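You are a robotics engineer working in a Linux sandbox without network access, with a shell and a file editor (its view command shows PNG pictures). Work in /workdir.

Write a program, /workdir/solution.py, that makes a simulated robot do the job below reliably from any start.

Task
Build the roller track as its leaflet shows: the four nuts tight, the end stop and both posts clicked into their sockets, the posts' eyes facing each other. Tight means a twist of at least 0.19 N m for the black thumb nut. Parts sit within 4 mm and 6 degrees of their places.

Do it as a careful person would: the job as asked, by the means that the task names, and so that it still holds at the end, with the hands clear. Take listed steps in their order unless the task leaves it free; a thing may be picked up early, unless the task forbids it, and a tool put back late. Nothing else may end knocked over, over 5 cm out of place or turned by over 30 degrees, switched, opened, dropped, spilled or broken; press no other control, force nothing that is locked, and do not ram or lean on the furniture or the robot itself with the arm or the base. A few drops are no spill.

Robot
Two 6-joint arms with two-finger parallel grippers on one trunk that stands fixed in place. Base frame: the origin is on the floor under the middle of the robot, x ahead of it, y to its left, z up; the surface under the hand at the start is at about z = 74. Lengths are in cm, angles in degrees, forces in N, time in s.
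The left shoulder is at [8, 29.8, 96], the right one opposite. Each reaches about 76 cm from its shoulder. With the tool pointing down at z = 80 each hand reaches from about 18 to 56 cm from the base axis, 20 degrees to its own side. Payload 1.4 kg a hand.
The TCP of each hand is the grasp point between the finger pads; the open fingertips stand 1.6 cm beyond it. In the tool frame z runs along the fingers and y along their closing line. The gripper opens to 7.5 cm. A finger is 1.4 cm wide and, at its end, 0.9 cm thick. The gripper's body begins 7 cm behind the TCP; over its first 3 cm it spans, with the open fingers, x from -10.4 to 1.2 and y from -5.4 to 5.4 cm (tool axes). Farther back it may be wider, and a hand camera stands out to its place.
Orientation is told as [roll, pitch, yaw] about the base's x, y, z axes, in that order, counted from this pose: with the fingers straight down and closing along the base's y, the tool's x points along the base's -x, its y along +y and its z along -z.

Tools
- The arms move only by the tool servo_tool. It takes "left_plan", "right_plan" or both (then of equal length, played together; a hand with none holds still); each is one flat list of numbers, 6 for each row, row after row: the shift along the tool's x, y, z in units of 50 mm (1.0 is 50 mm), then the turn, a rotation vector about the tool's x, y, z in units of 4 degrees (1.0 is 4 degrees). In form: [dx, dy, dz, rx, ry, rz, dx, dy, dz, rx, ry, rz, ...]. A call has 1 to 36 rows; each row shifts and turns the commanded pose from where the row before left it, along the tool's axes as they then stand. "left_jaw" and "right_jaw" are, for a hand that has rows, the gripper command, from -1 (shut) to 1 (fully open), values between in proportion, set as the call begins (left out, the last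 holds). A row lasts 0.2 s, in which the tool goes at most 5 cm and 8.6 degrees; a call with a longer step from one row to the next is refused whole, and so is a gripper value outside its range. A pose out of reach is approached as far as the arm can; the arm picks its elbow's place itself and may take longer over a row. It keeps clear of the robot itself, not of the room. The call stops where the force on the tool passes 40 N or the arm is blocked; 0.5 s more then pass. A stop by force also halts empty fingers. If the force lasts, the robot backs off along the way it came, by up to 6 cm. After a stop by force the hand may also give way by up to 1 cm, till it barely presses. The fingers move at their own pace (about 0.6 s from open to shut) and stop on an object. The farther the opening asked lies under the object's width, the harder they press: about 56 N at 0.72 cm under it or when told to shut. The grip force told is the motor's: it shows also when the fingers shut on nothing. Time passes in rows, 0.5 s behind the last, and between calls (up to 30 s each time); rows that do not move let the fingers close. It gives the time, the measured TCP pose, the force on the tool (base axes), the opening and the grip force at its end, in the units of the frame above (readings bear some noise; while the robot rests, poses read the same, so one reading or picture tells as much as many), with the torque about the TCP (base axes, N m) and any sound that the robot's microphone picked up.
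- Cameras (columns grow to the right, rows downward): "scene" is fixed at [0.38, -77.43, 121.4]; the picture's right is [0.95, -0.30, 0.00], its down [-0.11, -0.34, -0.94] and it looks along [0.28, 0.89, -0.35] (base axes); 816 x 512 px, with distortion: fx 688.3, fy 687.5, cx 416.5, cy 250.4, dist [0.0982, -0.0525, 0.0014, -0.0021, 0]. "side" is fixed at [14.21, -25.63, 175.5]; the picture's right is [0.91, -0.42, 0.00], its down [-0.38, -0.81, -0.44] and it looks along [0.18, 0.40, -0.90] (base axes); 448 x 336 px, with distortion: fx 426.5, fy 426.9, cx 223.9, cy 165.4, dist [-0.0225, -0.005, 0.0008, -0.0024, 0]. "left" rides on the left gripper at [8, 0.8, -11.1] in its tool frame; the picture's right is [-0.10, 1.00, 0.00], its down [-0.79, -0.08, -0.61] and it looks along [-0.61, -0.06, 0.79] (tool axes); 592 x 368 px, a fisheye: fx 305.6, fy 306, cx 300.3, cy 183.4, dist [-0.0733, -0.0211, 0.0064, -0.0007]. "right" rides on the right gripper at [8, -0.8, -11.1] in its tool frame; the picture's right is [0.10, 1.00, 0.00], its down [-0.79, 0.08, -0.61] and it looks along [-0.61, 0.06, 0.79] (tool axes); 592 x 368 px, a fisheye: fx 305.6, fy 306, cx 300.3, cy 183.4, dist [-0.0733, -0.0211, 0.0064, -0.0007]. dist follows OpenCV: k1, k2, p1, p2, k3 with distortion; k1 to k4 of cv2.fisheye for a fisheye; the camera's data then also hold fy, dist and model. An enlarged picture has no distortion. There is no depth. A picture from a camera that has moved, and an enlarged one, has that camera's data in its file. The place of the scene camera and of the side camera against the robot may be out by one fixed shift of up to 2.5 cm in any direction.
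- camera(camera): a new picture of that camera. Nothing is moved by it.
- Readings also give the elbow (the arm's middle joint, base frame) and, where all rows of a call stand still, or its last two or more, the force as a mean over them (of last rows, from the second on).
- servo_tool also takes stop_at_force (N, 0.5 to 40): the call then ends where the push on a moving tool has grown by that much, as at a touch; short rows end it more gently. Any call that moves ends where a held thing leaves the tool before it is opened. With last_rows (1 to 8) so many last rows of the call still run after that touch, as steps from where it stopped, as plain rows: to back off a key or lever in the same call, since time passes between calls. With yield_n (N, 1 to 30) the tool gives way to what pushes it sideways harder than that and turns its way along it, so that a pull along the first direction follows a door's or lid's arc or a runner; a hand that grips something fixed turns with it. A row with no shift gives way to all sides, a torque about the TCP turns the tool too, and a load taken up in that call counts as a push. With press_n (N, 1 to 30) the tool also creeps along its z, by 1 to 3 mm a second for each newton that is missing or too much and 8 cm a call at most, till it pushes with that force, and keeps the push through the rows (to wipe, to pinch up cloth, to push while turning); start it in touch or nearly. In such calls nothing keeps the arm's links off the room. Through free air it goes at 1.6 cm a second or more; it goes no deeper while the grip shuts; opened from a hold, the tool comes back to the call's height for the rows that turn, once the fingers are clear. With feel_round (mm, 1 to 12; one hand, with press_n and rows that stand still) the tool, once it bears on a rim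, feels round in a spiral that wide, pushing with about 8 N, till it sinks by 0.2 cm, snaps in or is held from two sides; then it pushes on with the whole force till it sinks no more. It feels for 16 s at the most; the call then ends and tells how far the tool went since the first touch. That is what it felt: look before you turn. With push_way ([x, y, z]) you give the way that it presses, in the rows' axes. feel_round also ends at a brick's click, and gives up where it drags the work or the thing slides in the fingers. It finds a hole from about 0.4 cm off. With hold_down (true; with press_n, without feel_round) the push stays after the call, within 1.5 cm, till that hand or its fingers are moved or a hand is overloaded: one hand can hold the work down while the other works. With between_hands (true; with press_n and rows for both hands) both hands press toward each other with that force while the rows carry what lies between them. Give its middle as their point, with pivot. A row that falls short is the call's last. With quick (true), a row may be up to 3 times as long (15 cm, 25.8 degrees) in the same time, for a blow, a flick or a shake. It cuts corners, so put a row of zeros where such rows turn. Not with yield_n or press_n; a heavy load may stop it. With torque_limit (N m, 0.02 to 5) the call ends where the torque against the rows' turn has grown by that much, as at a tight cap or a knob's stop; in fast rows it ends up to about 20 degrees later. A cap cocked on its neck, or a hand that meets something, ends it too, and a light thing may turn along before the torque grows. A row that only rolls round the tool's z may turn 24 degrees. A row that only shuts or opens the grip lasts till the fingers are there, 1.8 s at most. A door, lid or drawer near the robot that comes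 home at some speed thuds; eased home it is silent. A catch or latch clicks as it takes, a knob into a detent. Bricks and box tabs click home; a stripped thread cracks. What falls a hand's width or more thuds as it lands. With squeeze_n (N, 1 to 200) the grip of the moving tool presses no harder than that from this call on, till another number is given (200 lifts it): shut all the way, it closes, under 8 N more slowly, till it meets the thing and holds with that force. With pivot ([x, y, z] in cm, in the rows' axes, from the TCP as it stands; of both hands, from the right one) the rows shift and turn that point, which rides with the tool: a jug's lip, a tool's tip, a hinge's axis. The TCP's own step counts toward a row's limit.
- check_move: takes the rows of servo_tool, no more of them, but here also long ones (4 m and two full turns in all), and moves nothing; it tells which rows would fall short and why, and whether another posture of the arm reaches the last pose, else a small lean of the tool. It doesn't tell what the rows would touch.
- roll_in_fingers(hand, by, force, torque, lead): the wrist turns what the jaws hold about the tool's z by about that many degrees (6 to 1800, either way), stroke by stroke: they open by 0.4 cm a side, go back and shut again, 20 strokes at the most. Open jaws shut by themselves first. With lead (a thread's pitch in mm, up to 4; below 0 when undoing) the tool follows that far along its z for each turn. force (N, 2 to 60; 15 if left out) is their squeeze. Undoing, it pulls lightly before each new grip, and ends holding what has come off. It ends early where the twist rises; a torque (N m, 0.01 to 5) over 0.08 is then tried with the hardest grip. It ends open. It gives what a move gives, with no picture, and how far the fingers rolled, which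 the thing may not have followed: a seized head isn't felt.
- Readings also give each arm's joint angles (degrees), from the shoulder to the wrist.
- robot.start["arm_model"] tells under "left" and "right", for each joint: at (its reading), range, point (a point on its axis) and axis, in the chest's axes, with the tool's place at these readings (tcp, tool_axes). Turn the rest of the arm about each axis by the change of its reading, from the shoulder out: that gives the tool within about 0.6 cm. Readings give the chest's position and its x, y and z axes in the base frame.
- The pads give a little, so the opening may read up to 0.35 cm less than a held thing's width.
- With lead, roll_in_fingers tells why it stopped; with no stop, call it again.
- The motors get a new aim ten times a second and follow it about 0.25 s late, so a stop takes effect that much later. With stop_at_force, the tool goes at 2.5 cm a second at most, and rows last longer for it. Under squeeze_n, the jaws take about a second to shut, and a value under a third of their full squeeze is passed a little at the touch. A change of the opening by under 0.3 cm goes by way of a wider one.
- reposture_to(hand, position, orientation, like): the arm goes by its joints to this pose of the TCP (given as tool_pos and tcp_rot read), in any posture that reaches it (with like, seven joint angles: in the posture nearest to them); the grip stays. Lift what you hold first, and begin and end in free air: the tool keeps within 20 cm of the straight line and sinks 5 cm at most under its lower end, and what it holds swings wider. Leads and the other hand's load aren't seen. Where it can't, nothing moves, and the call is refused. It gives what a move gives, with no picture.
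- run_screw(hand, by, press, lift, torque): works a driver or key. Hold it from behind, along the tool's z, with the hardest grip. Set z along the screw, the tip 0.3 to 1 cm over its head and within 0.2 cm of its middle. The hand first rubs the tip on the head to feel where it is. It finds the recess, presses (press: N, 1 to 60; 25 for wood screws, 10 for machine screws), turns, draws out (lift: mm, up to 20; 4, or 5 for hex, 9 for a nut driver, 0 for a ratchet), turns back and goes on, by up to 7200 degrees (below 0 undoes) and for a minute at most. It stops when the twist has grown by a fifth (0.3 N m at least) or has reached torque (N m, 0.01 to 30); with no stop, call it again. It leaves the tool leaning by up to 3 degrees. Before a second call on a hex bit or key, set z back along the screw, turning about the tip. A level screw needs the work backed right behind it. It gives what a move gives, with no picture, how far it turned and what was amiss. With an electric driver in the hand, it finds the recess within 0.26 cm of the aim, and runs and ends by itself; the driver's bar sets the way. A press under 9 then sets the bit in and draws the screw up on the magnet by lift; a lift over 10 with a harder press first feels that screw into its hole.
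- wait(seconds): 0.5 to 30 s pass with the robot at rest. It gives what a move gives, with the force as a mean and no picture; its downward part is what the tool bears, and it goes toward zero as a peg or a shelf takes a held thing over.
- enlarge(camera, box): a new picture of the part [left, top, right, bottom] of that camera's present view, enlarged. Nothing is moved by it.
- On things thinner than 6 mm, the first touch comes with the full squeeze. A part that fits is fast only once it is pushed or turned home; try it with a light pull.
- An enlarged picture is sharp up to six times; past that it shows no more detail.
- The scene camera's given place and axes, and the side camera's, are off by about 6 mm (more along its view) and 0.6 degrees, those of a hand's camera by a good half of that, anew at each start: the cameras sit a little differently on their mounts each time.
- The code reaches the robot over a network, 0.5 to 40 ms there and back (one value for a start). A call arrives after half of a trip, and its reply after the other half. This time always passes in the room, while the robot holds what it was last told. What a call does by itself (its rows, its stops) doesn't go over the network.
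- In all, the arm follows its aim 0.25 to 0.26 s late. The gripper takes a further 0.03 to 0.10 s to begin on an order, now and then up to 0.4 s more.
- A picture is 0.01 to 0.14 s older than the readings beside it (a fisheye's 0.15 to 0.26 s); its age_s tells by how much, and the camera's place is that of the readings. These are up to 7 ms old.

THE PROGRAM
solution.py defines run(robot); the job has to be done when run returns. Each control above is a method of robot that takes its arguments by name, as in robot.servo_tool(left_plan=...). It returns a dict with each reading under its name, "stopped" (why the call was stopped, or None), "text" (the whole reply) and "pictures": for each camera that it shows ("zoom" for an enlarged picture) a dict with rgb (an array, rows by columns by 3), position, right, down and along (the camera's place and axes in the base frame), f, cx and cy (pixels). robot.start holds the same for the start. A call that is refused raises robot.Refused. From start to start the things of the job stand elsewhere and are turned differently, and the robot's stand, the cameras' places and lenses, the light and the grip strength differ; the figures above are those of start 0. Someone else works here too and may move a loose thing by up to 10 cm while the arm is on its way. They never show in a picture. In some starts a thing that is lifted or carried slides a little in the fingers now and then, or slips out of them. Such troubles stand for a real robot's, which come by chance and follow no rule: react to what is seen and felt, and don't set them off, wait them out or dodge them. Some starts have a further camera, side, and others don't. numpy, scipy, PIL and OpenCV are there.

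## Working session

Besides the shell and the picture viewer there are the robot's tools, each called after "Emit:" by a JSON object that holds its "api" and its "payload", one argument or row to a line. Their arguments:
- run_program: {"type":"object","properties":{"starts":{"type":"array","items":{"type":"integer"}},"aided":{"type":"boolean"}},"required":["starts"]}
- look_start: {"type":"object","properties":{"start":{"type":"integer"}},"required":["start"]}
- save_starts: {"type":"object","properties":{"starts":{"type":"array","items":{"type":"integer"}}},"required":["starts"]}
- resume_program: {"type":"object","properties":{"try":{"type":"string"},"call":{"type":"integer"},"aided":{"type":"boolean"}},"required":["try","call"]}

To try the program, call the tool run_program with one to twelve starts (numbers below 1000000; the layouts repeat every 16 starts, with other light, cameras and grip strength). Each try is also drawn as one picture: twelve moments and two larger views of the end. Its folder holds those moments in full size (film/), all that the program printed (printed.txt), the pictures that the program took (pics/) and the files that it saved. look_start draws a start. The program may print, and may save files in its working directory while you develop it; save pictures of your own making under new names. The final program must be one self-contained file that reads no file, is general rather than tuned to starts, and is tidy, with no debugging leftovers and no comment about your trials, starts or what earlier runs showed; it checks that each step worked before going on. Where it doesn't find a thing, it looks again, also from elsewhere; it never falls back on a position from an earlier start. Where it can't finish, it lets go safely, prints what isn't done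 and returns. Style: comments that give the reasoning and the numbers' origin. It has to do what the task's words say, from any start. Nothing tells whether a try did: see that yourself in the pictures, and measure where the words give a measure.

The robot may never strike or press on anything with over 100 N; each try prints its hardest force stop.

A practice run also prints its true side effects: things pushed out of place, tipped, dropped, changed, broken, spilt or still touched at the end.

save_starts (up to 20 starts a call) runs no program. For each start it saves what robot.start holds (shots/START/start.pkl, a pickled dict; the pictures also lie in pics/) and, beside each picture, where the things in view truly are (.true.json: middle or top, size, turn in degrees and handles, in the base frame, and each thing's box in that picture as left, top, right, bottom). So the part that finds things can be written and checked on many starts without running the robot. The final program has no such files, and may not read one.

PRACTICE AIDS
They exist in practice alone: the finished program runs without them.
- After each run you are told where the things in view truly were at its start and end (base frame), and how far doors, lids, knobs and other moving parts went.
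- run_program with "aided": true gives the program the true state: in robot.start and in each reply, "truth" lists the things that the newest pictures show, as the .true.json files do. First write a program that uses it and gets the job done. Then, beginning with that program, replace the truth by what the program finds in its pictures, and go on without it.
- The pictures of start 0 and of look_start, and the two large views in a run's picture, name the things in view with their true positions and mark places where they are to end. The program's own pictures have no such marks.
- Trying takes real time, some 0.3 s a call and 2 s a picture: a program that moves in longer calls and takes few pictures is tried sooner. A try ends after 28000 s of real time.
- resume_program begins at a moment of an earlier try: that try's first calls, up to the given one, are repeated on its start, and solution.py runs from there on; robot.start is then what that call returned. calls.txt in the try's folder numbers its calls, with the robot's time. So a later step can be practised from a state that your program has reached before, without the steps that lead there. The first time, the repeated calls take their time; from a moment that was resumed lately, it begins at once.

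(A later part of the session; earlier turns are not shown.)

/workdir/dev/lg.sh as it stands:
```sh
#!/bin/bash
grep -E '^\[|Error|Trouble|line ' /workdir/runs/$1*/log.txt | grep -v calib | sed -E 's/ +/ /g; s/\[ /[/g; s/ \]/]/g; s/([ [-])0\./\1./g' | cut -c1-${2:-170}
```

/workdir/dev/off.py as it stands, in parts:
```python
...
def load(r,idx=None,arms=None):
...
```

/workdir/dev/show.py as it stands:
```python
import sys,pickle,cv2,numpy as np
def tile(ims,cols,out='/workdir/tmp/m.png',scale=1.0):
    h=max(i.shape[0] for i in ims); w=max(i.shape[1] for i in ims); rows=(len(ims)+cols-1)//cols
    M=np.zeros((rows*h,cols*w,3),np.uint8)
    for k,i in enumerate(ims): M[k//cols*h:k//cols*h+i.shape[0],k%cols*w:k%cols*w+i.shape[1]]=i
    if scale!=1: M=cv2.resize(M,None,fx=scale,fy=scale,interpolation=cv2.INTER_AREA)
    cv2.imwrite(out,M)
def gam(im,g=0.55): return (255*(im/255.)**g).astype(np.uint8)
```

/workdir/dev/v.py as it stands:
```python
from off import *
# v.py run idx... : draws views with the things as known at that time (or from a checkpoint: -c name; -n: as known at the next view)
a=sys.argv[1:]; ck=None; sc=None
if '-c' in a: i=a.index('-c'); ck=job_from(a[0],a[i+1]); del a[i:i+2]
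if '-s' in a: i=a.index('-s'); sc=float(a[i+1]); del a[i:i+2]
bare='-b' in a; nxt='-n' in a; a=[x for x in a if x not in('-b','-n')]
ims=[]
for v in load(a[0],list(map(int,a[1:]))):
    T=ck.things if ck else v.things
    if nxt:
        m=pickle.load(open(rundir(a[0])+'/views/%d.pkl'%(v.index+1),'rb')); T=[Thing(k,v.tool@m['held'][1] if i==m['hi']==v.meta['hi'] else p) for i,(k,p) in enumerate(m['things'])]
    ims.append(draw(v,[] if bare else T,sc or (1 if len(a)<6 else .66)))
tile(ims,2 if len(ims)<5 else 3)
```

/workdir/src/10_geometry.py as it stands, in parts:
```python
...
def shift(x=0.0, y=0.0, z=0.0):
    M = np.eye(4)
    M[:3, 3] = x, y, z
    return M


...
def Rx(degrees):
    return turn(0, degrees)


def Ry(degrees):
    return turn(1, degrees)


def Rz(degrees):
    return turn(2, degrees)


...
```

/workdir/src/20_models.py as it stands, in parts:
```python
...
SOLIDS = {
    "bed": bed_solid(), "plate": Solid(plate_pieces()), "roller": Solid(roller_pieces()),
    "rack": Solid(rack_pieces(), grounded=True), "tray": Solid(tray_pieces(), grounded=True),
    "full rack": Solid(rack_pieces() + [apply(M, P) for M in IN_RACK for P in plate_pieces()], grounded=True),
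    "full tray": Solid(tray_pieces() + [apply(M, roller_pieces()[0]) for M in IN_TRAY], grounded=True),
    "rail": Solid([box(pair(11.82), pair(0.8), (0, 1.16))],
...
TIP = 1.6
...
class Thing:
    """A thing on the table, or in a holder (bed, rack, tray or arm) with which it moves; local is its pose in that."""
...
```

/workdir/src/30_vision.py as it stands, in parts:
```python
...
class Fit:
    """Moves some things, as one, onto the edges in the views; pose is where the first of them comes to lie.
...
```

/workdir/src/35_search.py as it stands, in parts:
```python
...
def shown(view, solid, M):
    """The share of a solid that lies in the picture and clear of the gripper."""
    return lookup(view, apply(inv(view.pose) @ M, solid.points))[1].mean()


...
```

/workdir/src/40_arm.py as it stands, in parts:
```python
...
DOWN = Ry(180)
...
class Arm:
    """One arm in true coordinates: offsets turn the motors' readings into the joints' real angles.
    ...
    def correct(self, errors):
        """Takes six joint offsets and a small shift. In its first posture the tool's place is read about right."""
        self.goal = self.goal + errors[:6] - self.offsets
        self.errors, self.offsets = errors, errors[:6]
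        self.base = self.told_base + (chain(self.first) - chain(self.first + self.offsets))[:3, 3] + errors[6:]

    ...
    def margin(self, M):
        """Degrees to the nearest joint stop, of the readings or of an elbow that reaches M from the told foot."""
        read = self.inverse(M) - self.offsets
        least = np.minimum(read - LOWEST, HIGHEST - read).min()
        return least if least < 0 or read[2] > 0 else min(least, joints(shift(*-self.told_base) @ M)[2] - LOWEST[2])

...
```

```bash
cd /workdir; dev/lg.sh 018_start18 130 | tail -n +76 | grep -v -E " off | locate bed| grip " | head -90; grep -h "roll " runs/018_start18/log.txt | cut -c1-900 | head -3;  grep "roll " runs/018_start18/log.txt | sed -E 's/left_tool_pos.*chest axes[^|]*//' | cut -c1-420; cat runs/018_start18/printed.txt | tail -5 | cut -c1-600
```

```text
[114.3 v16] peck [.02 -.02 1.51 .02 . 1.63] [-1.8 -.8 -.5]
[114.3 v17] seen [-.01 -.02 1.53 -.02 -.01 1.62] [-1.8 -.8 -.5]
[116.6 v17] down [-.03 -.06 .01 -.04 -.05 -.01] [.5 -1.3 12.4]
[116.6 v18] seen [-.05 -.07 .06 -.05 -.07 .04] [.5 -1.3 12.4]
[120.2 v19] placed [. .02 .01 .2 .05 .] .80
[120.2 v19] CHECK rail1 cpu 13
[120.2 v19] PLAN nut left 3.10 [. . 1.85] tilt 0 1.27
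[125.8 v20] locate nut [.22 .19 -.05 .15 -.08 .] .77 199
[127.7 v21] locate nut [.02 .26 .02 .09 -.09 .] .77 307
[134.7 v21] down [.05 .3 -.46 -.86 .16 .27] [-1.9 -7.3 5.3]
[137.4 v21] down [.07 .19 .05 -.5 -.19 .41] [-1.7 -4.2 2.8]
[139.4 v21] shut 2.27 51.40 [.13 .23 -.03 -.92 .04 .45]
[155.6 v24] peck [-.01 -.07 .38 -. -.06 .35] [-2.1 -.2 -.1]
[155.6 v25] seen [-.12 -.07 .37 -.11 -.06 .35] [-2.1 -.2 -.1]
[155.6 v26] seen [-.11 -.08 .37 -.1 -.06 .36] [-2.1 -.2 -.1]
[155.6 v26] CHECK nuton0 cpu 18
[198.9 v26] roll [.57 -.07 1.1] clock: 198.9 | left_tool_pos: [36.8, 21.13, 83.94] | left_tcp_rot: [-1.9, .9, -89.1] | left_ft_for
[272.5 v26] roll [-.48 .69 1.21] clock: 272.5 | left_tool_pos: [37.07, 21.25, 83.8] | left_tcp_rot: [2.5, -.1, 70.6] | left_ft_for
[275.8 v27] placed [.01 .05 -.05 .14 -1.02 -.08] .71
[275.8 v27] CHECK nut0 cpu 18
[275.8 v27] PLAN nut left 3.51 [. . 1.85] tilt 0 .44
[279.9 v28] locate nut [.26 -.11 -.01 -.23 .02 -.] .85 72
[281.8 v29] locate nut [. . . . . .] .00 0
[281.8 v29] the nut does not show where it was
[290.8 v31] nut [(0.45, array([57., 28.])), (0.12, array([59., 23.])), (0.11, array([56., 28.]))]
[290.8 v31] PLAN nut left 3.16 [. . 1.85] tilt 0 .39
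[295.5 v32] locate nut [-.07 -.03 . -.2 -.04 .] .75 83
[297.4 v33] locate nut [. . . . . .] .00 0
[297.4 v33] the nut does not show where it was
[306.1 v35] nut [(0.48, array([57., 28.])), (0.09, array([59., 23.])), (0.08, array([56., 24.]))]
[306.1 v35] PLAN nut left 4.13 [. . 1.85] tilt 0 .31
[313.5 v36] locate nut [.02 -.22 .09 .27 -.39 -.] .65 202
[315.5 v37] locate nut [.07 -.28 -.08 -.07 -.03 -.] .67 318
[321.2 v37] down [.07 -.15 -.21 .14 -.16 .23] [.7 .9 5.8]
[323.9 v37] down [-.01 .24 -.17 -.21 -.17 .29] [-3.8 1.2 8.6]
[325.9 v37] shut 2.37 52.20 [-.01 .23 -.16 -.19 -.17 .28]
[342.9 v40] peck [.03 .02 .56 .04 .03 .58] [-2.3 -.3 1.1]
[342.9 v41] seen [.05 .05 .61 .05 .06 .62] [-2.3 -.3 1.1]
[342.9 v42] seen [.05 .05 .61 .05 .06 .62] [-2.3 -.3 1.1]
[342.9 v42] CHECK nuton2 cpu 26
[411.8 v42] roll [-.05 .41 1.22] clock: 411.8 | left_tool_pos: [38.37, 42.79, 83.9] | left_tcp_rot: [3.0, -1.5, 93.9] | left_ft_fo
[435.2 v42] roll [-.18 .82 1.27] clock: 435.2 | left_tool_pos: [38.77, 42.85, 83.91] | left_tcp_rot: [2.5, -2.1, 104.5] | left_ft_
[438.5 v43] placed [-.04 .09 .28 -.75 -.53 -.] .76
[438.5 v43] CHECK nut2 cpu 26
[438.5 v43] PLAN nut left 1.10 [. . 1.85] tilt 0 .85
[444.4 v44] locate nut [-1.96 .15 -.33 -.01 -.2 -.] .08 219
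[444.4 v44] the nut does not show where it was
[452.5 v46] nut [(0.6, array([40., 3.])), (0.12, array([47., -3.])), (0.08, array([43., -15.]))]
[452.5 v46] PLAN nut left 1.10 [. . 1.85] tilt 0 1.26
[457.3 v47] locate nut [.09 .28 .06 .06 -.25 -.] .77 205
[459.2 v48] locate nut [.03 -.06 -.01 .03 .01 .] .75 318
[462.2 v48] down [.36 .15 .1 -.31 .31 -.02] [.3 .8 5.4]
[464.9 v48] down [-.06 -.06 .03 .17 -.1 -.26] [2.4 -1.3 -.2]
[466.9 v48] shut 2.20 52.10 [-.03 -.05 .04 .17 -.03 -.27]
[487.1 v51] peck [-.04 -. .51 -.03 -.03 .52] [-1.8 -1. .4]
[487.1 v52] seen [-.08 -.05 .51 -.07 -.07 .53] [-1.8 -1. .4]
[487.1 v53] seen [-.08 -.05 .53 -.07 -.07 .54] [-1.8 -1. .4]
[487.1 v53] CHECK nuton3 cpu 34
[559.2 v53] roll [.03 .15 1.38] clock: 559.2 | left_tool_pos: [31.03, 43.26, 83.81] | left_tcp_rot: [3.9, -.9, 90.1] | left_ft_for
[582.3 v53] roll [-.47 .57 1.55] clock: 582.3 | left_tool_pos: [31.48, 43.59, 83.92] | left_tcp_rot: [2.4, -1.7, 110.8] | left_ft_
[585.6 v54] placed [-.06 .03 .47 .04 -.07 -.04] .75
[585.6 v54] CHECK nut3 cpu 34
[585.6 v54] PLAN stop left 2.30 [. . 7.] tilt 26 .13
[592.6 v55] locate stop [-.08 -.17 .43 -.63 .62 .12] .82 289
[594.6 v56] locate stop [-.16 -.09 .03 -.05 .12 -.1] .79 368
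[599.0 v56] down [.06 -.07 . .21 .25 -.05] [-2. 2.5 -.9]
[599.0 v56] down [.06 -.07 . .21 .25 -.05] [-2. 2.5 -.9]
[600.9 v56] shut .87 52.50 [-.04 -.08 .04 .27 .05 -.02]
[627.4 v59] peck [-2.61 .7 1.67 -2.45 .62 1.75] [-7.8 .4 16.9]
[627.4 v60] seen [-2.48 .47 1.33 -2.45 .46 1.48] [-7.8 .4 16.9]
[647.8 v61] peck [-2.82 .43 1.39 -2.59 .32 1.59] [-10.1 2.7 18.9]
[647.8 v62] seen [-2.45 .36 1.4 -2.27 .28 1.59] [-10.1 2.7 18.9]
[668.0 v63] peck [-2.81 .41 1.38 -2.6 .31 1.55] [-10.5 1.5 17.9]
[668.0 v64] seen [-2.43 .4 1.37 -2.28 .33 1.53] [-10.5 1.5 17.9]
[688.4 v65] peck [-3.01 .41 1.43 -2.84 .34 1.65] [-6. 1.1 14.4]
[688.4 v66] seen [-2.63 .42 1.41 -2.53 .37 1.63] [-6. 1.1 14.4]
[691.0 v66] Traceback (most recent call last):
 File "solution.py", line 1475, in run
 File "solution.py", line 1388, in insert
 raise Trouble("the %s does not go in" % thing.kind)
<run_path>.Trouble: the stop does not go in
[198.9 v26] roll [ 0.57 -0.07  1.1 ] clock: 198.9 | left_tool_pos: [36.8, 21.13, 83.94] | left_tcp_rot: [-1.9, 0.9, -89.1] | left_ft_force: [1.6, -0.3, -1.2] | left_mean force: [0.23, -0.35, -0.51] | left_torque: [0.02, -0.02, 0.0] | left_width: 3.57 | left_grip_force: 0.0 | left_joint angles: [23.3, 23.4, 0.0, 109.7, 49.1, 90.1, -65.8] | left_elbow: [17.57, 25.13, 120.02] | right_tool_pos: [23.63, -43.68, 98.29] | right_tcp_rot: [-1.5, 0.5, -37.1] | right_ft_force: [0.1, -0.1, 0.8] | right_mean force: [-0.11, -0.03, 0.07] | right_torque: [0.04, -0.02, 0.01] | right_width: 7.53 | right_grip_force: 0.1 | right_joint angles: [-36.8, -0.7, 0.0, 104.7, 76.5, 91.5, 0.3] | right_elbow: [7.24, -31.12, 122.43] | chest position: [0.01, -0.02, 96.01] | chest axes: [[1.0, 0.0, 0.0], [0.0, 1.0, 0.0], [0.0, 0.0, 1.0]] | fingers rolled: 720.0 | strokes: 5
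[272.5 v26] roll [-0.48  0.69  1.21] clock: 272.5 | left_tool_pos: [37.07, 21.25, 83.8] | left_tcp_rot: [2.5, -0.1, 70.6] | left_ft_force: [0.8, 0.3, 3.2] | left_mean force: [0.9, -0.34, 2.3] | left_torque: [0.06, -0.03, 0.01] | left_width: 0.0 | left_grip_force: 40.4 | left_joint angles: [8.3, 22.3, 0.0, 111.5, 48.7, 90.6, 78.9] | left_elbow: [17.81, 28.11, 120.66] | right_tool_pos: [23.62, -43.68, 98.29] | right_tcp_rot: [-1.5, 0.5, -37.2] | right_ft_force: [-0.6, 1.3, 0.4] | right_mean force: [0.06, -0.13, 0.0] | right_torque: [-0.02, 0.01, 0.01] | right_width: 7.53 | right_grip_force: 0.1 | right_joint angles: [-36.8, -0.7, 0.0, 104.7, 76.5, 91.5, 0.4] | right_elbow: [7.69, -31.0, 122.54] | chest position: [0.01, -0.02, 96.01] | chest axes: [[1.0, 0.0, 0.0], [0.0, 1.0, 0.0], [0.0, 0.0, 1.0]] | fingers rolled: 570.0 | strokes: 4 | stopped: the grip shut on nothing
[411.8 v42] roll [-0.05  0.41  1.22] clock: 411.8 | left_tool_pos: [38.37, 42.79, 83.9] | left_tcp_rot: [3.0, -1.5, 93.9] | left_ft_force: [-1.4, -1.5, -0.5] | left_mean force: [-1.86, -0.89, -0.14] | left_torque: [0.03, 0.0, 0.0] | left_width: 3.79 | left_grip_force: 0.0 | left_joint angles: [-27.0, 28.7, 0.0, 101.3, 52.2, 92.6, 67.0] | left_elbow: [19.26, 36.54, 119.11] | right_tool_pos: [23.61, -43.69, 98.29] | right_tcp_rot: [-1.6, 0.5, -37.3] | right_ft_force: [-0.3, -0.1, 0.0] | right_mean force: [-0.18, -0.09, -0.05] | right_torque: [0.0, 0.01, -0.02] | right_width: 7.53 | right_grip_force: 0.1 | right_joint angles: [-36.8, -0.7, 0.0, 104.7, 76.5, 91.6, 0.5] | right_elbow: [7.69, -31.0, 122.54] | chest position: [0.01, -0.02, 96.01] | chest axes: [[1.0, 0.0, 0.0], [0.0, 1.0, 0.0], [0.0, 0.0, 1.0]] | fingers rolled: 720.0 | strokes: 6
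[198.9 v26] roll [ 0.57 -0.07  1.1 ] clock: 198.9 | | fingers rolled: 720.0 | strokes: 5
[272.5 v26] roll [-0.48  0.69  1.21] clock: 272.5 | | fingers rolled: 570.0 | strokes: 4 | stopped: the grip shut on nothing
[411.8 v42] roll [-0.05  0.41  1.22] clock: 411.8 | | fingers rolled: 720.0 | strokes: 6
[435.2 v42] roll [-0.18  0.82  1.27] clock: 435.2 | | fingers rolled: 170.0 | strokes: 2 | stopped: the grip shut on nothing
[559.2 v53] roll [0.03 0.15 1.38] clock: 559.2 | | fingers rolled: 720.0 | strokes: 7
[582.3 v53] roll [-0.47  0.57  1.55] clock: 582.3 | | fingers rolled: 160.0 | strokes: 2 | stopped: the grip shut on nothing
```

View /workdir/runs/018_start18/film.png

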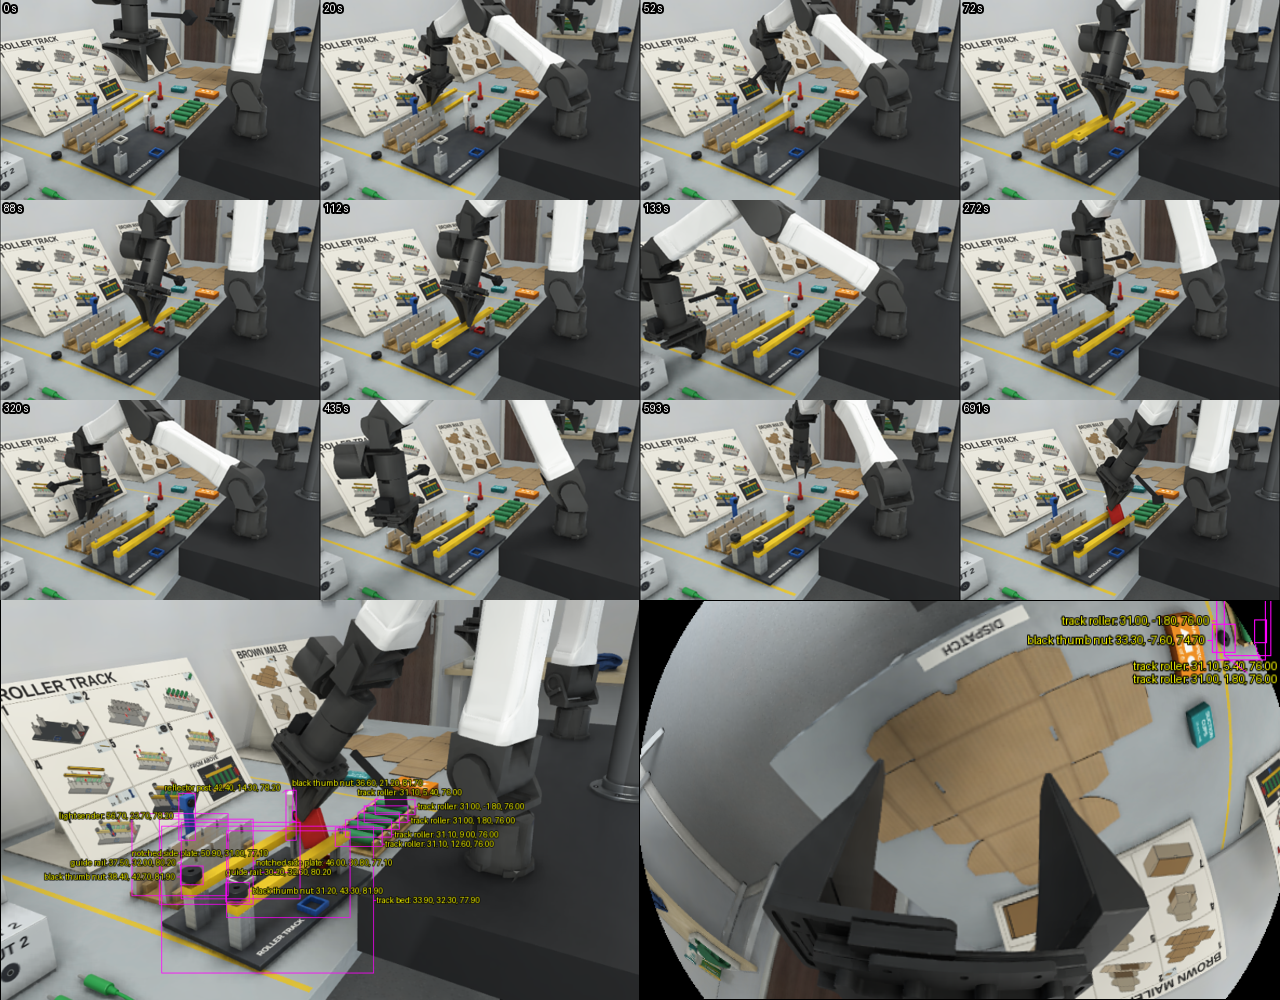

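```bash
cd /workdir/dev; ./lg.sh 018_start18 130 | sed -n '/600.9/,/630/p' | head -24; python3 v.py 018_start18 57 58 60 28 29 37 -s .62
```

```text
[600.9 v56] shut .87 52.50 [-.04 -.08 .04 .27 .05 -.02]
[602.5 v57] grip [-.02 .01 -. .12 -.04 -.01] .78 or [. .01 .15 .12 -1.44 -.09] .83 336
[607.8 v58] locate bed [.65 .36 .24 1.18 -.33 -.46] .76 731
[607.8 v58] grip [. .02 -. .22 .01 .03] .38 or [.5 .03 -.21 .3 4.79 .02] .61 156
[611.1 v58] off [-.99 .07 1.89 -.94 .05 1.96] [-7.6 2.5 27.]
[612.0 v58] off [-1.04 .32 2.21 -.98 .29 2.21] [-7.3 1.3 18.8]
[613.1 v58] off [-1.06 .39 2.18 -.99 .36 2.15] [-9.3 1.3 20.6]
[614.1 v58] off [-1.15 .48 2.17 -1.08 .45 2.13] [-7.3 2.2 17.7]
[615.2 v58] off [-1.28 .58 2.12 -1.18 .53 2.06] [-9. 1.9 18.5]
[616.4 v58] off [-1.3 .6 2.09 -1.18 .55 2.03] [-6.7 2. 17.4]
[617.7 v59] locate bed [.09 -.04 -.38 -.41 .02 -.3] .82 659
[617.7 v59] grip [. -.05 . .14 .02 -.36] .45 or [.4 -.04 -.21 .22 3.74 -.34] .58 140
[617.7 v59] off [-1.36 -.28 1.89 -1.16 -.37 2.08] [-7.8 4.4 28.7]
[619.7 v59] off [-1.81 .49 1.37 -1.66 .42 1.34] [-9.3 10.1 25.5]
[621.1 v59] off [-1.85 .51 1.38 -1.71 .44 1.35] [-7.9 9.2 24.2]
[622.4 v59] off [-1.89 .55 1.38 -1.75 .48 1.32] [-7.1 9.6 22.2]
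[623.8 v59] off [-1.83 .45 1.36 -1.69 .38 1.37] [-9.8 6.3 23.9]
[625.1 v59] off [-1.81 .51 1.5 -1.67 .45 1.48] [-7. 10.6 22.5]
[627.4 v59] peck [-2.61 .7 1.67 -2.45 .62 1.75] [-7.8 .4 16.9]
[627.4 v60] locate bed [-.02 .03 .2 .49 -.73 1.31] .67 555
[627.4 v60] grip [-. -.03 -. .45 .02 -.07] .49 or [.29 -.03 .07 .41 .32 -.03] .54 110
[627.4 v60] seen [-2.48 .47 1.33 -2.45 .46 1.48] [-7.8 .4 16.9]
[629.8 v60] off [-1.65 .29 1.36 -1.62 .28 1.45] [-7.5 6.4 10.9]
[631.2 v60] off [-1.5 .42 1.34 -1.38 .36 1.29] [-4.7 9.2 14.7]
```

View /workdir/tmp/m.png

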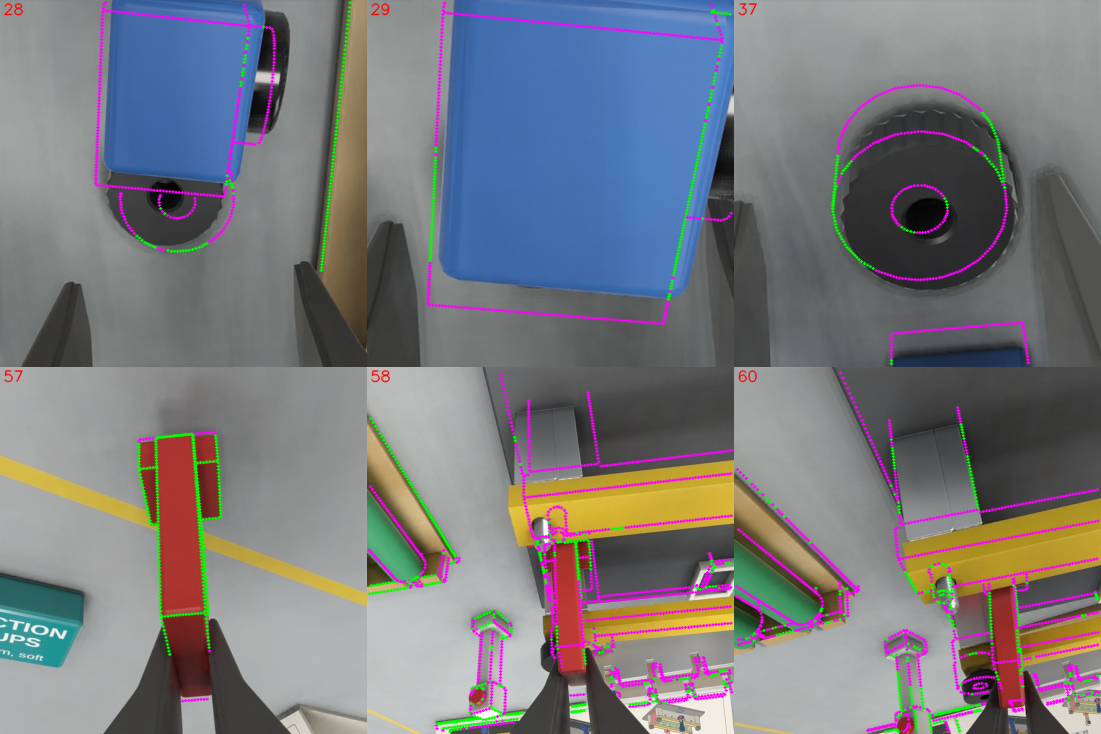

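```bash
cd /workdir/dev; cat > d31.py <<'E'
from off import *
import off
arms=[Arm(off._R,s) for s in('left','right')]
def need(a,M):
    for roll in range(0,41,2):
        best=None
        for yaw,o,p,s in itertools.product((0,180),(0,5,-5,9.5,-9.5),(0,-10,-20,-30,-40,10,20),(1,-1)):
            T=M@Rz(yaw)@shift(o,0,.3+np.sin(np.radians(roll)))@Rx(s*roll)@Ry(p)@shift(z=TIP)@DOWN
            if a.margin(T)>3 and (best is None or abs(p)<abs(best[1])): best=(roll,p)
        if best: return best
    return (99,0)
for L in range(16):
  o=''
  for n,m,y in TRUTH[L]:
    if 'rail' in n:
      M=shift(m[0],m[1],74)@Rz(y); o+=' | (%.0f,%.0f,%.0f)'%(m[0],m[1],y)
      for d in (0,6):
        r=[]
        for a in arms: a.correct(np.array([0,0,0,d,0,0,0,0,0.])); r.append(need(a,M))
        o+=' L%d/%d R%d/%d;'%(*r[0],*r[1])
  print(L,o,flush=True)
E
timeout 500 python3 d31.py
```

```text
0  | (50,-6,-90) L0/-10 R0/0; L0/-10 R0/0; | (57,6,-96) L2/-30 R0/-30; L2/-30 R0/-30;
1  | (62,-4,-91) L12/-40 R6/-40; L12/-40 R6/-40; | (67,-10,-94) L34/-40 R18/10; L34/-40 R18/10;
2  | (53,2,93) L0/0 R0/0; L0/0 R0/0; | (58,8,-87) L0/0 R8/20; L0/0 R8/20;
3  | (50,-11,-2) L0/-20 R0/0; L0/-20 R0/0; | (55,7,120) L0/0 R18/-10; L0/0 R18/-10;
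4  | (63,2,-85) L6/-40 R16/-40; L6/-40 R16/-40; | (67,1,-90) L22/-40 R22/-40; L22/-40 R22/-40;
5  | (60,0,-74) L0/-20 R18/0; L0/-20 R18/0; | (68,13,97) L16/-40 R99/0; L16/-40 R99/0;
6  | (52,-9,-90) L0/20 R0/0; L0/20 R0/0; | (58,-9,-89) L4/-40 R0/10; L4/-40 R0/10;
7  | (52,-9,-83) L0/-20 R0/0; L0/-20 R0/0; | (58,-6,-84) L0/-40 R4/-30; L0/-40 R4/-30;
8  | (46,1,-89) L0/0 R0/0; L0/0 R0/0; | (54,-1,-92) L0/0 R0/0; L0/0 R0/0;
9  | (58,-13,-93) L10/-40 R0/0; L10/-40 R0/0; | (62,-16,-89) L22/-40 R8/-20; L22/-40 R8/-20;
10  | (57,-4,-90) L0/20 R0/10; L0/20 R0/10; | (62,0,-91) L10/-40 R8/-40; L10/-40 R8/-40;
11  | (58,-13,-84) L2/-40 R2/0; L2/-40 R2/0; | (64,-17,-88) L26/-40 R14/0; L26/-40 R14/0;
12  | (53,-6,-88) L0/10 R0/0; L0/-20 R0/0; | (58,-15,-93) L12/-40 R0/0; L12/-40 R0/0;
13  | (52,-17,-83) L0/-30 R0/0; L0/-30 R0/0; | (58,-14,-90) L8/-40 R0/0; L8/-40 R0/0;
14  | (60,-3,-90) L4/-40 R2/-40; L4/-40 R2/-40; | (66,-0,-83) L12/-40 R26/0; L12/-40 R26/0;
15  | (53,-6,-91) L0/0 R0/0; L0/10 R0/0; | (56,-5,-91) L0/20 R0/0; L0/20 R0/0;
```

```bash
cd /workdir/dev; cat > d32.py <<'E'
from off import *
for v in load('018_start18',range(0,46)):
    o=[]
    for p in ((45.5,4.2),(40,3)):
        M=shift(*p,74)
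        if shown(v,SOLIDS['nut'],M)>.8: o.append('%s %.2f'%(p,Fit([Thing('nut',M)],[v],(.5,.5,.3,.2,.2,.01),(.8,.4,.15),v.things).score))
    if o: print(v.index,v.meta['clock'],o)
E
timeout 200 python3 d32.py; ls ../runs/018_start18/film; python3 - <<'E'
import cv2,glob,numpy as np
fs=sorted(glob.glob('/workdir/runs/018_start18/film/*'))[:12]
ims=[cv2.imread(f) for f in fs]; print(ims[0].shape)
h,w=ims[0].shape[:2]
ims=[cv2.resize(i[int(h*.3):int(h*.62),int(w*.4):int(w*.7)],None,fx=1.2,fy=1.2) for i in ims]
cv2.imwrite('/workdir/tmp/m.png',np.vstack([np.hstack(ims[i:i+4]) for i in (0,4,8)]))
E
```

```text
0 8.5 ['(45.5, 4.2) 0.71']
8 51.6 ['(45.5, 4.2) 0.24', '(40, 3) 0.04']
9 53.5 ['(45.5, 4.2) 0.68', '(40, 3) 0.06']
10 64.1 ['(45.5, 4.2) 0.68', '(40, 3) 0.05']
44 444.4 ['(45.5, 4.2) 0.04']
45 448.8 ['(45.5, 4.2) 0.03', '(40, 3) 0.66']
00_0s.png
01_20s.png
02_52s.png
03_72s.png
04_88s.png
05_112s.png
06_133s.png
07_272s.png
08_320s.png
09_435s.png
10_593s.png
11_691s.png
(400, 640, 3)
```

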